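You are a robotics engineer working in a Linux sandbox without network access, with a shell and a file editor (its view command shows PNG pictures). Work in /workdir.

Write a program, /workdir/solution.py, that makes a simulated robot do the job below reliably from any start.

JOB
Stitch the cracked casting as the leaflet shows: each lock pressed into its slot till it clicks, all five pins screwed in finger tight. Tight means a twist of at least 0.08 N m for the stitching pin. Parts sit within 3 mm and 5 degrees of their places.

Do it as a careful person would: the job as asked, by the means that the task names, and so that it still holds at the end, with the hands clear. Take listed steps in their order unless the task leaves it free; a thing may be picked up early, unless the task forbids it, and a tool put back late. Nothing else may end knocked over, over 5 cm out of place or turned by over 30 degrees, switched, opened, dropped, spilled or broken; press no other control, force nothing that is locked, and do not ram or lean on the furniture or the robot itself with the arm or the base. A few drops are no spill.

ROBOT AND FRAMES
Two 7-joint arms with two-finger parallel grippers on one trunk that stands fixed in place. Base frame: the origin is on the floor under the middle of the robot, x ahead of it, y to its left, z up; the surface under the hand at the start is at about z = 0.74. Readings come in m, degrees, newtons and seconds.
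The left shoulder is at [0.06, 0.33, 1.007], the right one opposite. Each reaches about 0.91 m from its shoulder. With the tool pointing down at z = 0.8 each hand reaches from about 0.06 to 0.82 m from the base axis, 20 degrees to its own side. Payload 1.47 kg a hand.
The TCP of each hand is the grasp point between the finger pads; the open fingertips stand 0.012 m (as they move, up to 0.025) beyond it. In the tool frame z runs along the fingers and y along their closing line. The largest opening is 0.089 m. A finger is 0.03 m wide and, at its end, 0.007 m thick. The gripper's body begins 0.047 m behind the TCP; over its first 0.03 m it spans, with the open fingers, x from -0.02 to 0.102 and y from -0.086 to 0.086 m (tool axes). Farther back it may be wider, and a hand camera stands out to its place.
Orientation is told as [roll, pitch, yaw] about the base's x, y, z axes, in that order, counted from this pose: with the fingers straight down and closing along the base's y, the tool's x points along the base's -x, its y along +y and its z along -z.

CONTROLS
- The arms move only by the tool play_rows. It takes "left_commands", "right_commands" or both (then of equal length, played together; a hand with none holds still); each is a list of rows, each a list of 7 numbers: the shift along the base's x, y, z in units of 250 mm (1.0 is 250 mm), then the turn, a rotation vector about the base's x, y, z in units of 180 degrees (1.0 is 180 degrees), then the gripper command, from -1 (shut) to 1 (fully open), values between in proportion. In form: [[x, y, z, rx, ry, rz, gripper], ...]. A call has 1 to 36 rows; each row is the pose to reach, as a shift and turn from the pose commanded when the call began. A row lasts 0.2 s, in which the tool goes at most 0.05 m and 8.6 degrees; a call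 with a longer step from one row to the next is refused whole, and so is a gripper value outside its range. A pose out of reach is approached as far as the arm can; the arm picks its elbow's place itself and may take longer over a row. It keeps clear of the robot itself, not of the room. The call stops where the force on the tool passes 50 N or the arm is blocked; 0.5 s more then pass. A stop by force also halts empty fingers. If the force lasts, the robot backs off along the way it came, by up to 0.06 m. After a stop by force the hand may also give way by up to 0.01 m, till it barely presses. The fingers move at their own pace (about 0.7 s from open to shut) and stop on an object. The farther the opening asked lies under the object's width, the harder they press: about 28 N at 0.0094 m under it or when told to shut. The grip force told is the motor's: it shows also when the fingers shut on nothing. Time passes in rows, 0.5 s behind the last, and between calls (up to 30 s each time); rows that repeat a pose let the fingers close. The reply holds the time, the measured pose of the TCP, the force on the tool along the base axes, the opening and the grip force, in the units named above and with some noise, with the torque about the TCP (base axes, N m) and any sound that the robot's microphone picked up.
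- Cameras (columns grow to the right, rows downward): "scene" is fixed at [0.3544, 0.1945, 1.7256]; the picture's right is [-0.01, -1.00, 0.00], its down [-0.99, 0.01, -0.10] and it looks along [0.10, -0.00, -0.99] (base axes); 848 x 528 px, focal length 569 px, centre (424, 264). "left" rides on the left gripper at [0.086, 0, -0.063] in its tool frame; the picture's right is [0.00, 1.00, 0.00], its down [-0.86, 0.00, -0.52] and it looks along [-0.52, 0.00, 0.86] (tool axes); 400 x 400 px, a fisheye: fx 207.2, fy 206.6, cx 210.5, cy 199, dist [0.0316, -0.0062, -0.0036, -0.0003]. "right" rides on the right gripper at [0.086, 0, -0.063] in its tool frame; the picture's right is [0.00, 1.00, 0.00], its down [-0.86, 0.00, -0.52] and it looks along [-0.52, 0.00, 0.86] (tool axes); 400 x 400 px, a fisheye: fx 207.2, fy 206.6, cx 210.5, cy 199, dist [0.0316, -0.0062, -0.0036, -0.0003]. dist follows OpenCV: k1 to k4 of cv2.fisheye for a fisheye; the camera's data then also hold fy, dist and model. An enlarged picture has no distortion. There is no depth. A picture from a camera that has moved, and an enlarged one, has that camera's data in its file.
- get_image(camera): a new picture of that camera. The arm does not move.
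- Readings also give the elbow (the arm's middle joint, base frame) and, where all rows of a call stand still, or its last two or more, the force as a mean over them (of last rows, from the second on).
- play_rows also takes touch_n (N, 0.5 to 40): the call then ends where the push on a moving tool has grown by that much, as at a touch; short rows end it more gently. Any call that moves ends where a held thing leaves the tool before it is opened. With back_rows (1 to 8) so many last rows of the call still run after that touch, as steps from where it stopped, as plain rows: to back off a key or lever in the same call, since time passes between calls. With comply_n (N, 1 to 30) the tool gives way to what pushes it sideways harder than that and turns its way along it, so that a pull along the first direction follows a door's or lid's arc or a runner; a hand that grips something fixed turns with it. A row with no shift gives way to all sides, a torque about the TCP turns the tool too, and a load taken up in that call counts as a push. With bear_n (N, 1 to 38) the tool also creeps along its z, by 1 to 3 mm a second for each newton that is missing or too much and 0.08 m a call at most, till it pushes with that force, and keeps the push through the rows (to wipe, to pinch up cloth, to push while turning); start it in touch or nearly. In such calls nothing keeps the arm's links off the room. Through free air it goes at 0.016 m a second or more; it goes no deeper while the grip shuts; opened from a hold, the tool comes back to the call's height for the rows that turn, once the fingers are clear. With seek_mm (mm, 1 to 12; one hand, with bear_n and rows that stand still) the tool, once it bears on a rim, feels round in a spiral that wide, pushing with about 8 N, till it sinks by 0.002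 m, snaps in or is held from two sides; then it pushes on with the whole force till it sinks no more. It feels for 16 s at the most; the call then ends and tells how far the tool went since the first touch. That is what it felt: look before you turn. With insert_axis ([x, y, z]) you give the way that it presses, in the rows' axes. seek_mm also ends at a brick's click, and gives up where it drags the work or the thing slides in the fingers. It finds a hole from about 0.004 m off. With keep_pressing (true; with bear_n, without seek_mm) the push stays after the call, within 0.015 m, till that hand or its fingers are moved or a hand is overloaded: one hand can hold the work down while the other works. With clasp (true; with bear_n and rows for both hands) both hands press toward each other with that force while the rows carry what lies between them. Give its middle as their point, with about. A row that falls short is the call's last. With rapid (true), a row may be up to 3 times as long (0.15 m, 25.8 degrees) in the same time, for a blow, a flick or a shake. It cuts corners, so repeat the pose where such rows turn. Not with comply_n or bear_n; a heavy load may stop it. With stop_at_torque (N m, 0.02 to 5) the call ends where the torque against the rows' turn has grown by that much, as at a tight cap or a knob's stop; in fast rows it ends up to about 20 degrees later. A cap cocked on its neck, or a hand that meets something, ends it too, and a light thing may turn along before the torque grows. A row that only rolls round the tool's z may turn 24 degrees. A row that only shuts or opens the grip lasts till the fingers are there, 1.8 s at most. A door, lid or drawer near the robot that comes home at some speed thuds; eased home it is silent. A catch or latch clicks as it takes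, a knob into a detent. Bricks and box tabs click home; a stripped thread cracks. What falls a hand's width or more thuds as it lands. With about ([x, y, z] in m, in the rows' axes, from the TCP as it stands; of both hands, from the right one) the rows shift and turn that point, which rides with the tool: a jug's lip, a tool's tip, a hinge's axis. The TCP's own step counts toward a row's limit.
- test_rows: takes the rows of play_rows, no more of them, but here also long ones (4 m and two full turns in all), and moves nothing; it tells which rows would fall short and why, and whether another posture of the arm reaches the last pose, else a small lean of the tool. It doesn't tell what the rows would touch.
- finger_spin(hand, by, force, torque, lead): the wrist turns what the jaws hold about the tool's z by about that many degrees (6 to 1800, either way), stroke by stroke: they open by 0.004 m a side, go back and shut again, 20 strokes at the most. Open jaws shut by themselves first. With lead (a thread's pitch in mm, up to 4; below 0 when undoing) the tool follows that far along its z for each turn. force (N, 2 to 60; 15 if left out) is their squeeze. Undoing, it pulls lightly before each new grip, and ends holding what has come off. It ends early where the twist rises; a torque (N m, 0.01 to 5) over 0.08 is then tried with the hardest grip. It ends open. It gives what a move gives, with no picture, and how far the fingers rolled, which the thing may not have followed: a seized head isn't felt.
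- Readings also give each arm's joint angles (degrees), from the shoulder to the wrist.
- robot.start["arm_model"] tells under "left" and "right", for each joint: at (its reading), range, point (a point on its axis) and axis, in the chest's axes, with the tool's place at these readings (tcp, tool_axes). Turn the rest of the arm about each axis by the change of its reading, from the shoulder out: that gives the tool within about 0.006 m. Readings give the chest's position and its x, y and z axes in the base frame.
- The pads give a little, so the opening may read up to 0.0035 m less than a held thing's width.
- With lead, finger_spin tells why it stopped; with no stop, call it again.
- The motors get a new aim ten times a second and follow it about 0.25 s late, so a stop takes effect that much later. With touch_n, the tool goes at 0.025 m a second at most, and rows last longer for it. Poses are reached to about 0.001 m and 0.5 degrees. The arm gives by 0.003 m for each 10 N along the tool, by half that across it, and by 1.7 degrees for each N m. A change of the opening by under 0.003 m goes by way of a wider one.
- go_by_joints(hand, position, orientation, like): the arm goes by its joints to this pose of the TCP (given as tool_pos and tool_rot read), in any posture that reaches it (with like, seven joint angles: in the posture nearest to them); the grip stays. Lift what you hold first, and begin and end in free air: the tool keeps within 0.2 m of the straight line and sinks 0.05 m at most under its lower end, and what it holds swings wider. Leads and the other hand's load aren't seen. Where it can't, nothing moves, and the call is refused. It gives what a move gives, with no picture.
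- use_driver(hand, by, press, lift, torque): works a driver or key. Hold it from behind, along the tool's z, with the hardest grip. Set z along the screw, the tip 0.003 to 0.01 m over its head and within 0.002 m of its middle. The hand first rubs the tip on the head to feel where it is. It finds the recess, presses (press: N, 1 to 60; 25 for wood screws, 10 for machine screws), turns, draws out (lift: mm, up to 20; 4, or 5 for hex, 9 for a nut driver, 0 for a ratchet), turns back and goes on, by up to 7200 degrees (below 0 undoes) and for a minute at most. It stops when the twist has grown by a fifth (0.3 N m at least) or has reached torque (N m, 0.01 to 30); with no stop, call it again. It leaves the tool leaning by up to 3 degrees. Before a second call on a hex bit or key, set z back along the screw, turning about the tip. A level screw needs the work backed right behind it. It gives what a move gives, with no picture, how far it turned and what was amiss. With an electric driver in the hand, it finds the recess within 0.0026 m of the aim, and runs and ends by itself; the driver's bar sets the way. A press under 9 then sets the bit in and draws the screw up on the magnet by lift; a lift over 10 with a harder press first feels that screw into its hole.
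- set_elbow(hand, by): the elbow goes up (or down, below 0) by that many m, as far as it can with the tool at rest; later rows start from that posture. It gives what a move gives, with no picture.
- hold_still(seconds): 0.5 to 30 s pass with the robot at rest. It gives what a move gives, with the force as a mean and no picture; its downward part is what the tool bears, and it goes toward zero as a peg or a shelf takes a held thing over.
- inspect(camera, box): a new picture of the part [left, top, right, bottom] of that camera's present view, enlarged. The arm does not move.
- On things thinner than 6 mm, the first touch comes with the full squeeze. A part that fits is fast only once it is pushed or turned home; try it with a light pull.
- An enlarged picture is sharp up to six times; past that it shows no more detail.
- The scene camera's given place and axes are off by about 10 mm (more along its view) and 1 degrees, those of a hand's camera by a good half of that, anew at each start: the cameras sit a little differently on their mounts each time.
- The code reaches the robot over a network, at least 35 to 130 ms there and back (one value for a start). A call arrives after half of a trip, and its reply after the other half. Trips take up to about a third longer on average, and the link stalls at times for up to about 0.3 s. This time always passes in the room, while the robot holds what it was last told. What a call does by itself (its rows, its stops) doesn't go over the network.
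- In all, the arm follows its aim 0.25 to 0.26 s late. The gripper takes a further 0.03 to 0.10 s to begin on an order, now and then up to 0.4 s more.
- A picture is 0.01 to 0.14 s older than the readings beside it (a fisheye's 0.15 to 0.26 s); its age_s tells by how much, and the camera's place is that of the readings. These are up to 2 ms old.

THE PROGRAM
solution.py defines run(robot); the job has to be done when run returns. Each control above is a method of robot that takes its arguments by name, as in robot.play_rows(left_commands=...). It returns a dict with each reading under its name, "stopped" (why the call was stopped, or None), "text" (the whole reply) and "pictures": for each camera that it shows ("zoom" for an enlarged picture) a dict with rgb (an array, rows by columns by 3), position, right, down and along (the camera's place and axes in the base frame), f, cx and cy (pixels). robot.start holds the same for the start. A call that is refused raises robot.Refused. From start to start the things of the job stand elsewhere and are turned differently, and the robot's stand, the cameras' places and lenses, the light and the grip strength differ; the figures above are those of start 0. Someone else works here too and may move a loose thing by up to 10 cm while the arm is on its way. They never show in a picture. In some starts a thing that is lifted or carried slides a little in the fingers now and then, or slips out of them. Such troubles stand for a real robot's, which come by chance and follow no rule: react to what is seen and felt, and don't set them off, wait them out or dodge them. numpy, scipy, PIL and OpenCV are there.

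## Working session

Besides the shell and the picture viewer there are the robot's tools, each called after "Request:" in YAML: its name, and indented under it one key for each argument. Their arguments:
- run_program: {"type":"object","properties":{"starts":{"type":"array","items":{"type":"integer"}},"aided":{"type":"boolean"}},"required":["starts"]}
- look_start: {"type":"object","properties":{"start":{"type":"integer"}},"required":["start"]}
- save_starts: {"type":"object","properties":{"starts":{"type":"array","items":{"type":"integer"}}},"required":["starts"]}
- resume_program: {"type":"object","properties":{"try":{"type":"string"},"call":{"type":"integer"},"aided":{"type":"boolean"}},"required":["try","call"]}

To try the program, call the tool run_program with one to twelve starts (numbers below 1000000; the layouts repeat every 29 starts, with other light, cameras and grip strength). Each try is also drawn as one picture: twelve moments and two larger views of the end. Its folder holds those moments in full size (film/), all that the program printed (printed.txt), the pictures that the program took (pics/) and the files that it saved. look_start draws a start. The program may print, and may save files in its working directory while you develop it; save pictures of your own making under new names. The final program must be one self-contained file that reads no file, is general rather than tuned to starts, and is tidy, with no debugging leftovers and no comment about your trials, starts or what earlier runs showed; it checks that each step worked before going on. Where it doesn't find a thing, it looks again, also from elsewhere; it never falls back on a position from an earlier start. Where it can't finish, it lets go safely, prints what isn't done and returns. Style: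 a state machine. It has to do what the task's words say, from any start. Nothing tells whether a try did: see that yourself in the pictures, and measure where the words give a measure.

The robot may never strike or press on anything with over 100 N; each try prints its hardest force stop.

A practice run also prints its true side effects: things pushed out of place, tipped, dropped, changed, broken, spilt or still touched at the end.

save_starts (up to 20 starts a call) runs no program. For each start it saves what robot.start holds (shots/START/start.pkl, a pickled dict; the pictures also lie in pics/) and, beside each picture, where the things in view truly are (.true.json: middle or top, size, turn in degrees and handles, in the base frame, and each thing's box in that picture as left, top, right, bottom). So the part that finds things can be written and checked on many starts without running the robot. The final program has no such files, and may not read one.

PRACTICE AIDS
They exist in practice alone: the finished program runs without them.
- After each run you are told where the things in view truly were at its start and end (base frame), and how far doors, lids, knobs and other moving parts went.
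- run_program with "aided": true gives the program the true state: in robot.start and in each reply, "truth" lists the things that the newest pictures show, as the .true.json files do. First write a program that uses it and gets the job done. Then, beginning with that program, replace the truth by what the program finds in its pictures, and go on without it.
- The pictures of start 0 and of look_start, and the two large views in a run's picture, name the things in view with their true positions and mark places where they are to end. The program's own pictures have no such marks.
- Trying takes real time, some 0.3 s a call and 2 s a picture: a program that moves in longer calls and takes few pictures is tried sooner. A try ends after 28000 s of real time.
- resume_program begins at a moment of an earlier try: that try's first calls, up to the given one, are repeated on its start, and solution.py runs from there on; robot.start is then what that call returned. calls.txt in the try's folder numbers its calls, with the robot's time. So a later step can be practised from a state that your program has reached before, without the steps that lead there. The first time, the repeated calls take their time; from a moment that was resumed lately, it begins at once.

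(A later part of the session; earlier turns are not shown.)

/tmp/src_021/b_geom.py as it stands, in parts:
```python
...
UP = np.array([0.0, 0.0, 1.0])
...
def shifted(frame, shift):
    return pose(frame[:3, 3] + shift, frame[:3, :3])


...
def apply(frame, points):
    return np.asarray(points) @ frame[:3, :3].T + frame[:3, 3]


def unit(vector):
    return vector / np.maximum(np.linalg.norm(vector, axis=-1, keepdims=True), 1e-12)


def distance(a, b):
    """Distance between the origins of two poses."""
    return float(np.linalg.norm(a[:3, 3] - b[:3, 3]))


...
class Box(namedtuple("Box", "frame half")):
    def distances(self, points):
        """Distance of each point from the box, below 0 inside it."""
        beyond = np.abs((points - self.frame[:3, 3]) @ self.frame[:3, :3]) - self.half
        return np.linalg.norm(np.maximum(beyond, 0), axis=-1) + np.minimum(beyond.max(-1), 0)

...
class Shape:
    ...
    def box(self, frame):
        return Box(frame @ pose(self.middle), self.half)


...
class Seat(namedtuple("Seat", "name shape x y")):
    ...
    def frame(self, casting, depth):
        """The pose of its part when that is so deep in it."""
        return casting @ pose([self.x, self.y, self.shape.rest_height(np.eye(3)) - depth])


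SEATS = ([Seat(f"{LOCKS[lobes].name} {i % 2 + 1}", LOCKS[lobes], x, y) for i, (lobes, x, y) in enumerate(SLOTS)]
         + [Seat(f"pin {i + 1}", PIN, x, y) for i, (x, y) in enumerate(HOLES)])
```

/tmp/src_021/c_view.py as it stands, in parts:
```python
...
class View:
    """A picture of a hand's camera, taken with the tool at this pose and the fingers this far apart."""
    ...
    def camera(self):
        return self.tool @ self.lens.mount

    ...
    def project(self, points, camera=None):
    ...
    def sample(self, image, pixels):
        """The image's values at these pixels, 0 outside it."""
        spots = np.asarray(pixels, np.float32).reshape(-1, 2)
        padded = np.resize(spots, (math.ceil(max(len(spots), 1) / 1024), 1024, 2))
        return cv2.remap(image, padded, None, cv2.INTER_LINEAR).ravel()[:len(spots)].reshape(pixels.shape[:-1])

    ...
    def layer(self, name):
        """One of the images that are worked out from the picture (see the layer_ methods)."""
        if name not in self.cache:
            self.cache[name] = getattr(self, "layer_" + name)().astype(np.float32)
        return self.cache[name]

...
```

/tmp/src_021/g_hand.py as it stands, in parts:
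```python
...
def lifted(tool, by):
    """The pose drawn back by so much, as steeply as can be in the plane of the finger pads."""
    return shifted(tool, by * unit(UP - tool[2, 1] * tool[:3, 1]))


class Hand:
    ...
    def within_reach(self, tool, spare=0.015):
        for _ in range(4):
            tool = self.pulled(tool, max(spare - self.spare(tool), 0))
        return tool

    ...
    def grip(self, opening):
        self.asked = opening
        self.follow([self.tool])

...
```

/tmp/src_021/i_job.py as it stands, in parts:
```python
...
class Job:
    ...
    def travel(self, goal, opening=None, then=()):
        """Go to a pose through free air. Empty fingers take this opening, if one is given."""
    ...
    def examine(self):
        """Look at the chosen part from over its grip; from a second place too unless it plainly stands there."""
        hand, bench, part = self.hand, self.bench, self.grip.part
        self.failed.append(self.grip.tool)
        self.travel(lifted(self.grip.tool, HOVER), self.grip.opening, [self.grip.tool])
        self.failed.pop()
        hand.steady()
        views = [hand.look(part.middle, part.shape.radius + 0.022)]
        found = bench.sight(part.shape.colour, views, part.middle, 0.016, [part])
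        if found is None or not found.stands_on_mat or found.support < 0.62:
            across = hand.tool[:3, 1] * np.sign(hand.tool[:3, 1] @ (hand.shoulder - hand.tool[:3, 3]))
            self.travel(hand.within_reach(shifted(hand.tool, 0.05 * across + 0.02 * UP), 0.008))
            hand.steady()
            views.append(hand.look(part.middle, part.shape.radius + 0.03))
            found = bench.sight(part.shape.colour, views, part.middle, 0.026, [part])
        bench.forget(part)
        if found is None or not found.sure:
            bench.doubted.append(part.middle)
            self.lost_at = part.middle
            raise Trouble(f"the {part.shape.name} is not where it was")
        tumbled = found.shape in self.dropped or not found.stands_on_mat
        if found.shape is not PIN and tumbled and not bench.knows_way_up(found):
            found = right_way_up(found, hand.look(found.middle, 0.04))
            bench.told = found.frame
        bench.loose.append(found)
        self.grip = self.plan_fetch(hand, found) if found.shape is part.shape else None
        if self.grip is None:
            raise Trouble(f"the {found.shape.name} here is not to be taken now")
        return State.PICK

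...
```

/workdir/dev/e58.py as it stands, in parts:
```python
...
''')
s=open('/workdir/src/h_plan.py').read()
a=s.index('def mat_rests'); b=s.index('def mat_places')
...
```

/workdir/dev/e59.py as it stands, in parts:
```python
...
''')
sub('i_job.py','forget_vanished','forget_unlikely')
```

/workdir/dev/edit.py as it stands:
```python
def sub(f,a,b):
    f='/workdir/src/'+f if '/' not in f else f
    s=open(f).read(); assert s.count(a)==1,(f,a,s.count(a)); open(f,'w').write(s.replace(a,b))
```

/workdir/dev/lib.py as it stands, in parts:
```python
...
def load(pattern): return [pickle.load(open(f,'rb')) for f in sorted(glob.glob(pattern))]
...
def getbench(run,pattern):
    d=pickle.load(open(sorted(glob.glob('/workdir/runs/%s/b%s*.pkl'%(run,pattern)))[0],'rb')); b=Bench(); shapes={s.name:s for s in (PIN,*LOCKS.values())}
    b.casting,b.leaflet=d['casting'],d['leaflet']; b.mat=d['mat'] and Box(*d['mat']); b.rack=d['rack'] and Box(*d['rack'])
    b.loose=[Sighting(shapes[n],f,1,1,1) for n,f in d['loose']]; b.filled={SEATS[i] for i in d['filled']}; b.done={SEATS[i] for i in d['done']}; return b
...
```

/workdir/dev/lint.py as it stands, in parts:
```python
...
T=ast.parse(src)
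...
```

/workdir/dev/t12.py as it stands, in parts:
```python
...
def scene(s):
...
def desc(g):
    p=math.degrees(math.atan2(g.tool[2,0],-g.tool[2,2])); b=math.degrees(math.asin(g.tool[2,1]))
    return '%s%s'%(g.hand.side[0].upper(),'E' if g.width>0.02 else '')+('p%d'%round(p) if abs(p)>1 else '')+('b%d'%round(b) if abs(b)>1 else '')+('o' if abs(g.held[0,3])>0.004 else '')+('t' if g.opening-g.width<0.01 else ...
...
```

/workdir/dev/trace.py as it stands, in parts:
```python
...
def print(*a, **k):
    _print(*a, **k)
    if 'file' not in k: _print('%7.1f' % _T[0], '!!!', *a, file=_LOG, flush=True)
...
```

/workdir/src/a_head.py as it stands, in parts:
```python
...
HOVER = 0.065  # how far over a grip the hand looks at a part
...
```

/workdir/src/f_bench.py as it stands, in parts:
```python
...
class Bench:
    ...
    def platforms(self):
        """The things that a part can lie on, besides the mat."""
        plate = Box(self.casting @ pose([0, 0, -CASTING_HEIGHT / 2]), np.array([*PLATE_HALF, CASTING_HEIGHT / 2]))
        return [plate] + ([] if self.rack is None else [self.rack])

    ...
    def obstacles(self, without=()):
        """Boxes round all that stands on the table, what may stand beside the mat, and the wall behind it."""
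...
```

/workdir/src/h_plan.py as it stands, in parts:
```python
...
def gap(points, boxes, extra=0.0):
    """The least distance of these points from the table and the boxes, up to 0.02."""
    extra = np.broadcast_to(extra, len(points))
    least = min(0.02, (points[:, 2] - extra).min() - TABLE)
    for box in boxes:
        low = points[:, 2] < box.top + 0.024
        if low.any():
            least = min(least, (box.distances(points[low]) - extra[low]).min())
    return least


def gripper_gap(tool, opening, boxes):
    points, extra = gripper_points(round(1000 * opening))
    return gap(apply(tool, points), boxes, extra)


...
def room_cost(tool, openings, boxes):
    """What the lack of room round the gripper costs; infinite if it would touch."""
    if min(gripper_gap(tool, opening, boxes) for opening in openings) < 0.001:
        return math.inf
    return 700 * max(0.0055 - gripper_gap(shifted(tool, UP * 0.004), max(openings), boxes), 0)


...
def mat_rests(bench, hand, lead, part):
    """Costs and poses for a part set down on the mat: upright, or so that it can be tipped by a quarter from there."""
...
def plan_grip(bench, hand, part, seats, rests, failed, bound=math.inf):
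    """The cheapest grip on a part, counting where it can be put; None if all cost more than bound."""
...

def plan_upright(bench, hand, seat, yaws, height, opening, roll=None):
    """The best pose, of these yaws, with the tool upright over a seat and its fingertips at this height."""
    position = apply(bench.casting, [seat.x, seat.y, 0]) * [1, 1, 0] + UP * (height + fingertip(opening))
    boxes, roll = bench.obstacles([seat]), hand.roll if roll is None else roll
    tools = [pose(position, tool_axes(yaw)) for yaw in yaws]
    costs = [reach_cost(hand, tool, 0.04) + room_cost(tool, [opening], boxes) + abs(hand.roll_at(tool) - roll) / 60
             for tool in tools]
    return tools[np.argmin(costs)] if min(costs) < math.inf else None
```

```bash
cd /workdir && grep -H "seek_mm" runs/0*/log.txt | sed -E "s/runs\///; s/\/log.txt: *//; s/\{.*\} //; s/Mz.*j7 [^ ]+//" | cut -c1-420; grep -l "stops so far" runs/*/log.txt; awk '$1==1792.0' runs/022_start3/log.txt | cut -c200-900
```

```text
012_start1365.7    244 l play_ 3 [0.6442, 0.1579, 0.7913] [0.2, 0.6, -178.6] w 0.0099 F [1.5, -3.2, 6.2]  ['the left tool went since the first touch: [-0.001, 0.0011, 0.0001]']
012_start1745.6    431 l play_ 3 [0.6399, 0.1821, 0.813] [0.6, 12.0, 119.8] w 0.0131 F [-1.4, 1.1, 1.1]  ['the left tool went since the first touch: [-0.0016, 0.0004, -0.0046]', 'stopped in row 3 (left hand): it sank and bears again, or is held from two sides; the commanded pose is now the measured one']
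012_start1889.2    498 l play_ 3 [0.6263, 0.1466, 0.8117] [-0.6, 47.9, 138.5] w 0.0126 F [-1.0, 1.9, 7.6]  ['the left tool went since the first touch: [0.0013, 0.0001, -0.0003]']
012_start1912.6    505 l play_ 3 [0.625, 0.145, 0.811] [0.3, 48.0, 137.5] w 0.0126 F [0.1, 1.7, 8.2]  ['the left tool went since the first touch: [0.0005, -0.0012, -0.0006]']
012_start1937.3    513 l play_ 3 [0.6257, 0.1465, 0.8047] [-0.3, 47.9, 140.4] w 0.0126 F [-0.7, 1.4, 6.8]  ['the left tool went since the first touch: [0.0002, 0.0003, -0.0067]']
012_start27133.5    93 l play_ 3 [0.5293, 0.1415, 0.7911] [0.4, -0.1, -179.4] w 0.01 F [-3.7, -1.4, 14.0]  ['the left tool went since the first touch: [-0.0009, 0.0005, 0.0]']
012_start27173.0    114 l play_ 3 [0.5282, 0.1835, 0.7911] [-0.1, -0.4, 179.9] w 0.0103 F [-0.5, -0.1, -0.5]  ['the left tool went since the first touch: [0.0001, 0.0004, -0.004]', 'stopped in row 3 (left hand): it sank and bears again, or is held from two sides; the commanded pose is now the measured one']
012_start27311.1    212 l play_ 3 [0.5378, 0.0575, 0.7912] [0.1, 0.1, 180.0] w 0.0101 F [1.7, -0.9, 1.4]  ['the left tool went since the first touch: [-0.0014, 0.0008, -0.0053]', 'stopped in row 3 (left hand): it sank and bears again, or is held from two sides; the commanded pose is now the measured one']
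012_start27373.2    237 l play_ 3 [0.5224, 0.2044, 0.8127] [0.3, 1.7, -141.7] w 0.0128 F [-3.2, 1.5, 15.5]  ['the left tool went since the first touch: [-0.0028, -0.0001, -0.0006]']
012_start3138.6    101 l play_ 3 [0.6286, 0.1334, 0.7913] [-0.1, -0.6, 179.7] w 0.0098 F [-1.3, 1.0, 0.7]  ['the left tool went since the first touch: [-0.0005, 0.0006, -0.0044]', 'stopped in row 3 (left hand): it sank and bears again, or is held from two sides; the commanded pose is now the measured one']
012_start3314.1    220 l play_ 3 [0.6255, 0.1547, 0.8126] [0.0, -0.8, -140.3] w 0.0134 F [-0.3, -0.9, -0.1]  ['the left tool went since the first touch: [-0.0012, -0.0001, -0.0043]', 'stopped in row 3 (left hand): it sank and bears again, or is held from two sides; the commanded pose is now the measured one']
013_start0226.2    154 l play_ 3 [0.5606, 0.2751, 0.7912] [0.2, -0.1, 179.6] w 0.0103 F [-0.4, -2.0, 8.6]  ['the left tool went since the first touch: [-0.0002, 0.0002, -0.0043]']
013_start26378.7    209 l play_ 3 [0.6274, 0.1328, 0.791] [0.1, 0.4, 179.6] w 0.0101 F [2.7, 1.3, 6.7]  ['the left tool went since the first touch: [-0.0001, -0.0003, 0.0001]']
013_start26514.1    296 l play_ 3 [0.6353, -0.0344, 0.7911] [0.0, -0.2, 179.9] w 0.01 F [-1.1, 0.8, 2.0]  ['the left tool went since the first touch: [-0.0023, 0.0002, -0.0059]', 'stopped in row 3 (left hand): it sank and bears again, or is held from two sides; the commanded pose is now the measured one']
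013_start27168.5    116 l play_ 3 [0.5283, 0.1832, 0.7919] [0.0, -0.6, -179.8] w 0.0101 F [-0.7, 1.2, 0.7]  ['the left tool went since the first touch: [0.0002, 0.0007, -0.0065]', 'heard: snap', 'stopped in row 3 (left hand): it sank and bears again, or is held from two sides; the commanded pose is now the measured one']
013_start27218.2    139 l play_ 3 [0.5224, 0.2253, 0.7913] [0.1, 0.0, 179.9] w 0.0101 F [-1.4, -0.8, 4.2]  ['the left tool went since the first touch: [0.0, -0.0001, 0.0]']
013_start5209.1    152 l play_ 3 [0.637, 0.0489, 0.7911] [0.0, -0.6, -179.9] w 0.0101 F [-0.8, 0.3, 1.1]  ['the left tool went since the first touch: [0.0002, 0.0, -0.0048]', 'stopped in row 3 (left hand): it sank and bears again, or is held from two sides; the commanded pose is now the measured one']
015_start0450.6    285 l play_ 3 [0.5853, 0.0655, 0.7911] [0.2, 0.3, 179.3] w 0.0102 F [0.2, 0.0, 0.8]  ['the left tool went since the first touch: [-0.0032, 0.0006, -0.006]', 'stopped in row 3 (left hand): it sank and bears again, or is held from two sides; the commanded pose is now the measured one']
015_start10276.4    202 l play_ 3 [0.5886, 0.0578, 0.791] [0.2, 0.0, -179.8] w 0.0101 F [0.3, -1.7, 1.1]  ['the left tool went since the first touch: [0.0, 0.0022, -0.0054]', 'stopped in row 3 (left hand): it sank and bears again, or is held from two sides; the commanded pose is now the measured one']
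015_start14301.1    223 l play_ 3 [0.6376, -0.0353, 0.7911] [-0.1, -0.5, 179.9] w 0.0102 F [-1.1, -0.1, 1.5]  ['the left tool went since the first touch: [-0.0003, 0.0001, -0.0038]', 'stopped in row 3 (left hand): it sank and bears again, or is held from two sides; the commanded pose is now the measured one']
015_start14358.9    249 l play_ 3 [0.6253, 0.1544, 0.815] [0.3, 0.0, -140.4] w 0.0126 F [-5.7, -0.4, 6.6]  ['the left tool went since the first touch: [0.0001, 0.0001, -0.0009]']
015_start14387.8    259 l play_ 3 [0.6257, 0.1546, 0.8145] [0.4, -1.4, -143.0] w 0.0126 F [0.2, 2.9, 6.5]  ['the left tool went since the first touch: [0.0, 0.0, -0.0008]']
015_start2357.9    250 l play_ 3 [0.5863, 0.1153, 0.7912] [0.2, 0.2, -179.2] w 0.0102 F [-0.2, -0.9, 6.0]  ['the left tool went since the first touch: [-0.0001, 0.0003, 0.0001]']
015_start26237.3    160 l play_ 3 [0.6212, 0.1749, 0.7911] [-0.1, 0.2, 179.5] w 0.0101 F [3.3, 1.6, 6.0]  ['the left tool went since the first touch: [-0.0027, -0.0007, -0.0046]']
015_start6284.7    205 l play_ 3 [0.5849, 0.0157, 0.7915] [0.7, 1.2, 179.9] w 0.0099 F [0.4, -0.3, 0.1]  ['the left tool went since the first touch: [-0.0015, 0.0009, 0.0004]', 'stopped in row 3 (left hand): it sank and bears again, or is held from two sides; the commanded pose is now the measured one']
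015_start7330.7    228 l play_ 3 [0.5308, 0.1906, 0.791] [-0.2, 0.2, -179.5] w 0.0099 F [0.3, 2.5, 4.8]  ['the left tool went since the first touch: [-0.0002, -0.0002, 0.0]']
015_start9147.6    110 l play_ 3 [0.6791, 0.1413, 0.7912] [0.1, 0.0, -179.8] w 0.0102 F [-0.2, 0.6, 0.9]  ['the left tool went since the first touch: [-0.0013, 0.0002, -0.0051]', 'stopped in row 3 (left hand): it sank and bears again, or is held from two sides; the commanded pose is now the measured one']
016_start11608.3    422 l play_ 3 [0.6357, 0.0159, 0.7909] [0.5, -0.2, 179.3] w 0.01 F [-4.5, -3.2, 10.5]  ['the left tool went since the first touch: [-0.0008, 0.0009, -0.0038]']
016_start12255.8    179 l play_ 3 [0.5312, 0.0143, 0.7911] [-0.6, -0.3, -179.8] w 0.0099 F [-2.7, 9.3, 7.4]  ['the left tool went since the first touch: [0.0002, -0.0005, 0.0001]']
016_start12313.0    204 l play_ 3 [0.5377, 0.0579, 0.7913] [0.7, 0.5, 179.6] w 0.0103 F [-0.2, -7.3, 9.2]  ['the left tool went since the first touch: [-0.0003, 0.0012, 0.0001]']
016_start13281.1    204 l play_ 3 [0.5378, 0.108, 0.7911] [0.5, 0.3, 179.3] w 0.01 F [2.6, -5.7, 6.2]  ['the left tool went since the first touch: [-0.0009, 0.0008, 0.0001]']
016_start13325.1    233 l play_ 3 [0.5247, 0.2543, 0.8133] [1.0, 0.3, -122.6] w 0.0133 F [-0.8, 0.0, -0.3]  ['the left tool went since the first touch: [-0.0005, 0.0001, -0.0002]', 'stopped in row 3 (left hand): it sank and bears again, or is held from two sides; the commanded pose is now the measured one']
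016_start16117.0    79 l play_ 3 [0.5843, 0.2327, 0.7912] [-0.2, 0.0, 179.8] w 0.0099 F [-5.1, 5.3, 8.9]  ['the left tool went since the first touch: [0.0002, -0.0001, 0.0]']
016_start16154.4    106 l play_ 3 [0.5787, 0.191, 0.7911] [0.0, -0.2, -179.8] w 0.01 F [0.1, 0.8, 0.8]  ['the left tool went since the first touch: [-0.001, 0.0002, -0.005]', 'stopped in row 3 (left hand): it sank and bears again, or is held from two sides; the commanded pose is now the measured one']
016_start16203.1    132 l play_ 3 [0.5641, 0.2759, 0.791] [0.5, 0.0, -179.6] w 0.0098 F [3.0, -6.2, 6.4]  ['the left tool went since the first touch: [-0.0008, 0.0008, 0.0]']
016_start17169.9    116 l play_ 3 [0.5868, 0.2404, 0.7911] [-0.3, 0.1, -179.3] w 0.0099 F [-2.3, 3.5, 8.1]  ['the left tool went since the first touch: [0.0001, 0.0, 0.0]']
016_start17317.7    217 l play_ 3 [0.5717, 0.3253, 0.7912] [0.2, 0.0, 179.2] w 0.0099 F [-5.0, -0.8, 8.5]  ['the left tool went since the first touch: [0.0001, 0.0001, 0.0]']
016_start20120.2    92 l play_ 3 [0.5786, 0.1409, 0.7911] [-0.1, -0.2, -180.0] w 0.01 F [-0.1, 1.5, 1.3]  ['the left tool went since the first touch: [-0.0012, -0.0001, -0.0054]', 'stopped in row 3 (left hand): it sank and bears again, or is held from two sides; the commanded pose is now the measured one']
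016_start20201.4    140 l play_ 3 [0.5917, 0.0998, 0.7913] [0.4, 1.0, -178.9] w 0.01 F [2.4, -6.4, 6.0]  ['the left tool went since the first touch: [-0.0011, 0.0009, 0.0003]']
016_start20674.9    397 l play_ 3 [0.5923, 0.0787, 0.812] [-0.4, 0.1, -135.7] w 0.0126 F [2.9, 2.9, 4.4]  ['the left tool went since the first touch: [0.0001, -0.0001, -0.0005]']
016_start21131.2    86 l play_ 3 [0.6306, 0.1413, 0.7912] [-0.4, -0.4, -179.9] w 0.0103 F [-10.3, -2.0, 9.0]  ['the left tool went since the first touch: [0.0001, 0.0005, 0.0001]']
016_start21253.4    162 l play_ 3 [0.6218, 0.225, 0.7912] [0.1, -0.3, 178.9] w 0.0099 F [-6.1, 1.4, 8.8]  ['the left tool went since the first touch: [0.0001, 0.0002, -0.0045]']
016_start28225.5    159 l play_ 3 [0.6294, 0.133, 0.7951] [-0.4, 23.9, 179.1] w 0.0098 F [-1.0, 0.0, 0.1]  ['the left tool went since the first touch: [0.0005, -0.0006, 0.0001]', 'stopped in row 3 (left hand): it sank and bears again, or is held from two sides; the commanded pose is now the measured one']
016_start28422.3    289 l play_ 3 [0.6259, 0.1538, 0.8134] [-0.6, -0.1, -141.3] w 0.0129 F [-0.6, 0.6, 0.6]  ['the left tool went since the first touch: [0.0002, -0.0003, 0.0]', 'stopped in row 3 (left hand): it sank and bears again, or is held from two sides; the commanded pose is now the measured one']
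016_start4152.6    107 l play_ 3 [0.5226, 0.1825, 0.791] [0.1, 0.0, 179.8] w 0.01 F [-1.1, 6.0, 5.6]  ['the left tool went since the first touch: [0.0001, 0.0, 0.0]']
016_start8258.5    171 l play_ 3 [0.5917, 0.1488, 0.7911] [0.3, 0.8, 179.8] w 0.01 F [3.9, 2.5, 6.6]  ['the left tool went since the first touch: [-0.0012, 0.0003, 0.0002]']
016_start9141.7    105 l play_ 3 [0.6798, 0.1413, 0.7912] [0.0, 0.1, 179.6] w 0.01 F [-0.3, -0.5, 0.2]  ['the left tool went since the first touch: [-0.0006, 0.0004, -0.0054]', 'stopped in row 3 (left hand): it sank and bears again, or is held from two sides; the commanded pose is now the measured one']
016_start9210.9    154 l play_ 3 [0.6657, 0.2253, 0.7951] [0.0, 23.6, -179.9] w 0.01 F [-0.3, -0.4, -0.2]  ['the left tool went since the first touch: [-0.0014, 0.0, -0.006]', 'stopped in row 3 (left hand): it sank and bears again, or is held from two sides; the commanded pose is now the measured one']
016_start9289.4    209 l play_ 3 [0.6843, 0.0155, 0.7912] [0.4, 1.0, 180.0] w 0.01 F [-0.6, -0.2, 0.4]  ['the left tool went since the first touch: [-0.0015, 0.0008, 0.0003]', 'stopped in row 3 (left hand): it sank and bears again, or is held from two sides; the commanded pose is now the measured one']
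018_start152110.7    1088 l play_ 3 [0.5772, 0.2339, 0.7911] [0.4, 0.2, 179.4] w 0.0099 F [-2.0, -7.1, 6.3]  ['the left tool went since the first touch: [-0.0015, 0.0013, -0.0044]']
018_start152604.1    1440 l play_ 3 [0.58, 0.1916, 0.7914] [0.4, -1.2, -179.8] w 0.0098 F [1.1, -0.4, 0.4]  ['the left tool went since the first touch: [-0.0002, 0.0005, -0.0051]', 'stopped in row 3 (left hand): it sank and bears again, or is held from two sides; the commanded pose is now the measured one']
018_start153386.9    1993 l play_ 3 [0.5795, 0.1915, 0.791] [0.0, 0.1, -179.9] w 0.0103 F [0.7, -0.8, 0.2]  ['the left tool went since the first touch: [-0.0006, -0.0002, -0.0059]', 'stopped in row 3 (left hand): it sank and bears again, or is held from two sides; the commanded pose is now the measured one']
018_start192207.8    757 l play_ 3 [0.5292, 0.2418, 0.7909] [0.3, 0.0, -179.9] w 0.0101 F [0.9, -0.1, 1.2]  ['the left tool went since the first touch: [-0.0023, 0.0012, -0.0056]', 'stopped in row 3 (left hand): it sank and bears again, or is held from two sides; the commanded pose is now the measured one']
018_start22442.9    239 l play_ 3 [0.5384, 0.0576, 0.7911] [0.1, 0.0, 180.0] w 0.0098 F [0.7, -0.5, 0.9]  ['the left tool went since the first touch: [0.0006, 0.002, -0.0066]', 'stopped in row 3 (left hand): it sank and bears again, or is held from two sides; the commanded pose is now the measured one']
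019_start30191.3    136 l play_ 3 [0.6208, 0.3247, 0.7912] [0.3, 0.3, -180.0] w 0.0099 F [0.2, 0.3, -0.3]  ['the left tool went since the first touch: [-0.0016, 0.0004, -0.0053]', 'stopped in row 3 (left hand): it sank and bears again, or is held from two sides; the commanded pose is now the measured one']
019_start30279.3    193 l play_ 3 [0.6384, 0.1574, 0.7912] [0.1, 0.6, -178.8] w 0.01 F [-6.2, -0.9, 8.2]  ['the left tool went since the first touch: [-0.0001, 0.0008, 0.0001]']
019_start34111.0    81 l play_ 3 [0.6301, 0.0906, 0.7915] [0.0, 0.0, -180.0] w 0.0098 F [-0.4, 0.4, 2.3]  ['the left tool went since the first touch: [-0.0005, 0.0003, -0.0069]', 'stopped in row 3 (left hand): it sank and bears again, or is held from two sides; the commanded pose is now the measured one']
019_start44130.4    84 l play_ 3 [0.5801, 0.1909, 0.7912] [-0.3, 0.0, -179.2] w 0.0096 F [-0.7, 3.0, 7.0]  ['the left tool went since the first touch: [0.0, 0.0001, 0.0]']
019_start44244.2    164 l play_ 3 [0.5916, 0.1491, 0.7912] [-0.2, -0.2, 179.9] w 0.01 F [-0.6, 0.2, 0.3]  ['the left tool went since the first touch: [-0.0007, -0.0001, -0.0074]', 'stopped in row 3 (left hand): it sank and bears again, or is held from two sides; the commanded pose is now the measured one']
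019_start45663.3    410 l play_ 3 [0.5918, 0.1283, 0.8124] [1.0, 0.5, -139.9] w 0.013 F [0.3, 0.5, 0.1]  ['the left tool went since the first touch: [-0.0004, 0.0002, -0.0004]', 'stopped in row 3 (left hand): it sank and bears again, or is held from two sides; the commanded pose is now the measured one']
019_start47122.0    79 l play_ 3 [0.5799, 0.1912, 0.7914] [0.3, -0.8, -179.8] w 0.0102 F [0.8, -0.5, 7.2]  ['the left tool went since the first touch: [0.0, 0.0003, -0.0046]']
019_start47193.4    130 l play_ 3 [0.5921, 0.1495, 0.7913] [0.1, -0.1, -179.9] w 0.0098 F [0.1, 0.0, 0.0]  ['the left tool went since the first touch: [-0.0009, 0.0007, -0.0062]', 'stopped in row 3 (left hand): it sank and bears again, or is held from two sides; the commanded pose is now the measured one']
019_start51282.3    207 l play_ 3 [0.5328, 0.0574, 0.7935] [0.2, 11.3, -180.0] w 0.0101 F [0.4, -1.5, -0.4]  ['the left tool went since the first touch: [-0.001, 0.0008, -0.006]', 'stopped in row 3 (left hand): it sank and bears again, or is held from two sides; the commanded pose is now the measured one']
019_start51504.0    318 l play_ 3 [0.5362, 0.0157, 0.7912] [0.0, 0.0, -179.9] w 0.0098 F [-0.1, -0.4, 0.2]  ['the left tool went since the first touch: [-0.0005, 0.0005, -0.0056]', 'stopped in row 3 (left hand): it sank and bears again, or is held from two sides; the commanded pose is now the measured one']
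019_start54405.7    302 l play_ 3 [0.5864, 0.1069, 0.7911] [-0.1, 0.0, -179.8] w 0.0099 F [0.8, -0.5, 0.4]  ['the left tool went since the first touch: [-0.0026, 0.0011, -0.0052]', 'stopped in row 3 (left hand): it sank and bears again, or is held from two sides; the commanded pose is now the measured one']
020_start58138.8    86 l play_ 3 [0.5793, 0.1908, 0.7912] [-0.5, -0.3, 178.8] w 0.01 F [-5.3, 5.2, 7.3]  ['the left tool went since the first touch: [0.0003, 0.0001, 0.0001]']
020_start58177.0    111 l play_ 3 [0.5766, 0.2332, 0.7909] [0.0, 0.0, 179.6] w 0.0101 F [0.7, 0.1, -0.2]  ['the left tool went since the first touch: [-0.0011, 0.0003, -0.0054]', 'stopped in row 3 (left hand): it sank and bears again, or is held from two sides; the commanded pose is now the measured one']
020_start58246.7    162 l play_ 3 [0.564, 0.2753, 0.791] [-0.1, 0.0, -179.7] w 0.0099 F [0.3, 0.6, 0.2]  ['the left tool went since the first touch: [-0.0014, 0.0003, -0.0051]', 'stopped in row 3 (left hand): it sank and bears again, or is held from two sides; the commanded pose is now the measured one']
020_start58398.2    246 l play_ 3 [0.5927, 0.1496, 0.7913] [-0.1, 0.2, 179.8] w 0.0097 F [-0.4, -0.5, 0.0]  ['the left tool went since the first touch: [-0.0014, 0.0006, -0.0051]', 'stopped in row 3 (left hand): it sank and bears again, or is held from two sides; the commanded pose is now the measured one']
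020_start62239.8    166 l play_ 3 [0.549, 0.0984, 0.7934] [-0.2, -11.7, 180.0] w 0.0101 F [0.6, -0.5, 0.2]  ['the left tool went since the first touch: [-0.0004, 0.0003, -0.0063]', 'stopped in row 3 (left hand): it sank and bears again, or is held from two sides; the commanded pose is now the measured one']
020_start64150.0    104 l play_ 3 [0.577, 0.1832, 0.7913] [0.1, 0.5, 179.8] w 0.0102 F [1.1, 1.2, 0.8]  ['the left tool went since the first touch: [-0.0017, 0.0, -0.0052]', 'stopped in row 3 (left hand): it sank and bears again, or is held from two sides; the commanded pose is now the measured one']
020_start67175.1    105 l play_ 3 [0.6789, 0.1407, 0.7913] [-0.1, -0.5, 178.6] w 0.01 F [-2.7, 2.1, 7.2]  ['the left tool went since the first touch: [-0.0006, 0.0005, -0.0047]']
020_start68143.7    84 l play_ 3 [0.5791, 0.1412, 0.7909] [0.0, -0.5, -179.8] w 0.01 F [-0.6, -0.5, 8.4]  ['the left tool went since the first touch: [-0.0007, 0.0001, -0.0047]']
020_start68336.2    206 l play_ 3 [0.5854, 0.0153, 0.7911] [0.3, 0.3, 178.9] w 0.01 F [0.5, -1.0, 5.3]  ['the left tool went since the first touch: [0.0, -0.0003, 0.0001]']
020_start69153.4    96 l play_ 3 [0.6337, 0.1836, 0.791] [0.4, 0.2, -178.9] w 0.0101 F [1.6, -4.0, 7.8]  ['the left tool went since the first touch: [-0.0014, 0.0007, -0.0047]']
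020_start69210.0    126 l play_ 3 [0.6294, 0.1414, 0.795] [0.1, 24.4, -179.2] w 0.0098 F [4.6, -1.5, 5.5]  ['the left tool went since the first touch: [-0.0006, 0.0002, 0.0]']
020_start70272.0    205 l play_ 3 [0.529, 0.0147, 0.7912] [-0.1, 0.1, 179.6] w 0.01 F [-0.7, 0.7, -0.5]  ['the left tool went since the first touch: [-0.0011, 0.0002, -0.005]', 'stopped in row 3 (left hand): it sank and bears again, or is held from two sides; the commanded pose is now the measured one']
020_start71216.7    140 l play_ 3 [0.544, 0.1495, 0.7913] [0.5, -0.3, -179.2] w 0.0101 F [-2.6, -1.1, 7.2]  ['the left tool went since the first touch: [0.0, 0.0008, -0.0047]']
020_start71579.6    339 l play_ 3 [0.5369, 0.1708, 0.8126] [1.0, 0.5, -140.0] w 0.0134 F [1.4, -0.1, 0.0]  ['the left tool went since the first touch: [-0.0004, 0.0002, -0.0005]', 'stopped in row 3 (left hand): it sank and bears again, or is held from two sides; the commanded pose is now the measured one']
022_start22711.2    324 l play_ 3 [0.5307, 0.0575, 0.7934] [0.4, -11.2, -179.4] w 0.0102 F [0.1, -3.0, 8.3]  ['the left tool went since the first touch: [-0.0029, 0.0013, -0.0049]']
022_start3348.0    163 l play_ 3 [0.6264, 0.1331, 0.7912] [0.0, 0.9, 179.8] w 0.0101 F [0.1, -0.3, 0.7]  ['the left tool went since the first touch: [-0.0027, 0.0006, -0.0054]', 'stopped in row 3 (left hand): it sank and bears again, or is held from two sides; the commanded pose is now the measured one']
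022_start31792.0    721 r play_ 3 [0.6362, -0.0344, 0.7912] [0.0, -0.1, 179.8] w 0.0099 F [1.1, -0.7, 0.2]  ['the right tool went since the first touch: [-0.0003, 0.0001, -0.005]', 'stops so far: 1, the hardest at 50 N', 'stopped in row 3 (right hand): the force on the tool passed its limit at 50 N (the readings are from after the stop); the commanded pose is now the measured one']
runs/017_start16/log.txt
runs/018_start15/log.txt
runs/022_start3/log.txt
 since the first touch: [-0.0003, 0.0001, -0.005]', 'stops so far: 1, the hardest at 50 N', 'stopped in row 3 (right hand): the force on the tool passed its limit at 50 N (the readings are from after the stop); the commanded pose is now the measured one']
```

```bash
cd /workdir/dev && python3 - <<'E'
from edit import sub
sub('h_plan.py','''def plan_upright(''','''def viewpoints(bench, grip):
    """Two poses, well apart and as near over a grip as may be, from which nothing hides its part."""
    hand, hover, boxes = grip.hand, lifted(grip.tool, HOVER), bench.obstacles()
    points = apply(grip.part.frame, grip.part.shape.skin)

    def hidden(tool):
        view = View(hand.wide_picture, hand.lens, tool, grip.opening)
        rays = points + np.linspace(0.004, 0.05, 12)[:, None, None] * unit(view.camera[:3, 3] - points)
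        behind = np.any([box.distances(rays) < 0 for box in bench.platforms()], (0, 1))
        return max(np.mean(behind | (view.sample(view.layer("clear"), view.project(points)) < 0.9)), 0.08)

    across = hover[:3, 1] * np.sign(hover[:3, 1] @ (hand.shoulder - hover[:3, 3]))
    steps = [(a, b) for b in (0, 0.05, -0.05, 0.09, -0.09) for a in (0.05, -0.05, 0) if a or b]
    tools = [hand.within_reach(shifted(hover, a * across + b * np.cross(UP, across) + 0.02 * UP), 0.008)
             for a, b in steps]
    tools = sorted([hover] + [tool for tool in tools if gripper_gap(tool, grip.opening, boxes) > 0.004], key=hidden)
    return tools[0], next((tool for tool in tools if distance(tool, tools[0]) > 0.035), tools[-1])


def plan_upright(''')
sub('i_job.py','''        self.failed.append(self.grip.tool)
        self.travel(lifted(self.grip.tool, HOVER), self.grip.opening, [self.grip.tool])
        self.failed.pop()
''','''        first, second = viewpoints(bench, self.grip)
        self.failed.append(self.grip.tool)
        self.travel(first, self.grip.opening, [self.grip.tool])
''')
sub('i_job.py','''            across = hand.tool[:3, 1] * np.sign(hand.tool[:3, 1] @ (hand.shoulder - hand.tool[:3, 3]))
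            self.travel(hand.within_reach(shifted(hand.tool, 0.05 * across + 0.02 * UP), 0.008))
''','''            self.travel(second)
''')
sub('i_job.py','''is not where it was")
        tumbled''','''is not where it was")
        self.failed.pop()
        tumbled''')
E
cat > t39.py <<'E'
from t12 import *
import cProfile,pstats
def setup(run,pat,s):
    B=getbench(run,pat); _,H=scene(s); d=pickle.load(open(sorted(glob.glob('/workdir/runs/%s/b%s*.pkl'%(run,pat)))[0],'rb'))
    for h,l in zip(H,d['lenses']): h.lens.__dict__.update(l)
    shape=next(q.shape for q in SEATS if q not in B.done); seats=[q for q in SEATS if q.shape is shape and q not in B.filled]
    part=min([p for p in B.loose if p.shape is shape],key=lambda p:distance(p.frame,B.casting)); return B,H,part,seats
for run,pat,s in (('022_start3','0530_choose',3),('022_start17','0403_choose',17)):
    B,H,part,seats=setup(run,pat,s); pr=cProfile.Profile(); t=time.time()
    if '-p' in sys.argv: pr.enable()
    g=plan_grip(B,H[0],part,seats,mat_rests(B,H[0],H[0],part),[]); pr.disable(); t1=time.time()
    a,b=viewpoints(B,g); print(desc(g),g.cost,'%.1fs %.1fs'%(t1-t,time.time()-t1),(a-lifted(g.tool,HOVER))[:3,3],(b-lifted(g.tool,HOVER))[:3,3])
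    if '-p' in sys.argv: pstats.Stats(pr).sort_stats('cumtime').print_stats(12); break
E
python3 t39.py -p | cut -c1-130 | tail -24
```

```text
LEo 31.160096435063828 60.8s 0.2s [-0.0878  0.0538  0.02  ] [-0.092  -0.0462  0.02  ]
         5448991 function calls (5273259 primitive calls) in 60.830 seconds

   Ordered by: cumulative time
   List reduced from 182 to 12 due to restriction <12>

   ncalls  tottime  percall  cumtime  percall filename:lineno(function)
        1    0.308    0.308   60.826   60.826 <string>:1477(plan_grip)
208249/32525    0.239    0.000   51.910    0.002 {built-in method builtins.min}
     4624    0.041    0.000   51.415    0.011 <string>:1276(room_cost)
     9275    0.105    0.000   51.296    0.006 <string>:1251(gripper_gap)
    13872    0.037    0.000   51.189    0.004 <string>:1278(<genexpr>)
     9275   11.746    0.001   50.309    0.005 <string>:1240(gap)
   166969   12.359    0.000   33.444    0.000 <string>:146(distances)
   715591   19.351    0.000   19.351    0.000 {method 'reduce' of 'numpy.ufunc' objects}
   167269    0.277    0.000   12.255    0.000 {method 'max' of 'numpy.ndarray' objects}
     9852    1.118    0.000    8.441    0.001 <string>:1354(make_grip)
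```

```bash
cd /workdir/dev && python3 - <<'E'
from edit import sub
sub('h_plan.py','''    for box in boxes:
        low = points[:, 2] < box.top + 0.024
        if low.any():
            least = min(least, (box.distances(points[low]) - extra[low]).min())
''','''    xs, ys, zs = points.T.copy()
    for box in boxes:
        (x, y, z), (dx, dy, dz) = box.frame[:3, 3], np.abs(box.frame[:3, :3]) @ box.half + 0.024
        near = np.flatnonzero((zs < z + dz) & (np.abs(xs - x) < dx) & (np.abs(ys - y) < dy))
        if len(near):
            least = min(least, (box.distances(points[near]) - extra[near]).min())
''')
sub('h_plan.py','''    if min(gripper_gap(tool, opening, boxes) for opening in openings) < 0.001:''','''    if any(gripper_gap(tool, opening, boxes) < 0.001 for opening in openings):''')
E
python3 t39.py; python3 lint.py; cat > t40.py <<'E'
"""viewpoints of ordinary parts stay at the hover"""
from t12 import *
C=Counter()
for s in range(0,29,2):
    B,H=scene(s); H[0].lens.doubt=0.0008
    for p in B.loose:
        g=plan_grip(B,H[0],p,[q for q in SEATS if q.shape is p.shape],mat_rests(B,H[0],H[0],p),[],12)
        if g:
            a,b=viewpoints(B,g); d=distance(a,lifted(g.tool,HOVER)); C[d<1e-6]+=1
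            if d>1e-6: print(s,p.shape.name,(p.frame-B.casting)[:2,3],desc(g),(a-lifted(g.tool,HOVER))[:3,3])
print(C)
E
python3 t40.py
```

```text
LEo 31.160096435063828 15.9s 0.2s [-0.0878  0.0538  0.02  ] [-0.092  -0.0462  0.02  ]
Lo 37.2597196268331 6.4s 0.2s [-0.0495  0.0505  0.02  ] [-0.0505 -0.0495  0.02  ]
layer? layer_gold_edge
layer? layer_steel_edge
undefined set()
2 pin [-0.064 -0.253] L [-0.0663 -0.0788  0.02  ]
Counter({True: 156, False: 1})
```

```bash
cd /workdir; ls; ls src dev runs | head -100; wc -l src/*
```

```text
dev
pics
runs
shots
solution.py
src
start0
v
dev:
brief.py
build.py
cal.pk
cal0.pk
cal0.py
cal1.py
e1.py
e2.py
e3.py
e4.py
e5.py
e50.py
e51.py
e52.py
e53.py
e54.py
e55.py
e56.py
e57.py
e58.py
e59.py
e6.py
e60.py
e7.py
edit.py
flips.py
ins.py
lib.py
lint.py
m1.py
mkx.py
mont.py
reg.py
seeks.py
show.py
slides.py
t1.py
t10.py
t11.py
t12.py
t13.py
t14.py
t15.py
t16.py
t17.py
t18.py
t19.py
t2.py
t20.py
t21.py
t22.py
t23.py
t24.py
t25.py
t26.py
t27.py
t28.py
t29.py
t3.py
t30.py
t31.py
t32.py
t33.py
t34.py
t35.py
t36.py
t37.py
t38.py
t39.py
t4.py
t40.py
t5.py
t6.py
t6b.py
t7.py
t8.py
t9.py
tally.py
trace.py
x1.py
x2.py
x3.py
x4.py
xlib.py
xlib2.py

runs:
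003_start3
004_start0
005_start0
006_start0
007_start0
008_start0
009_start1
009_start27
009_start5
009_start9
010_start0
011_start0
    48 src/a_head.py
   235 src/b_geom.py
   246 src/c_view.py
   130 src/d_casting.py
   183 src/e_parts.py
   196 src/f_bench.py
   185 src/g_hand.py
   305 src/h_plan.py
   558 src/i_job.py
  2086 total
```

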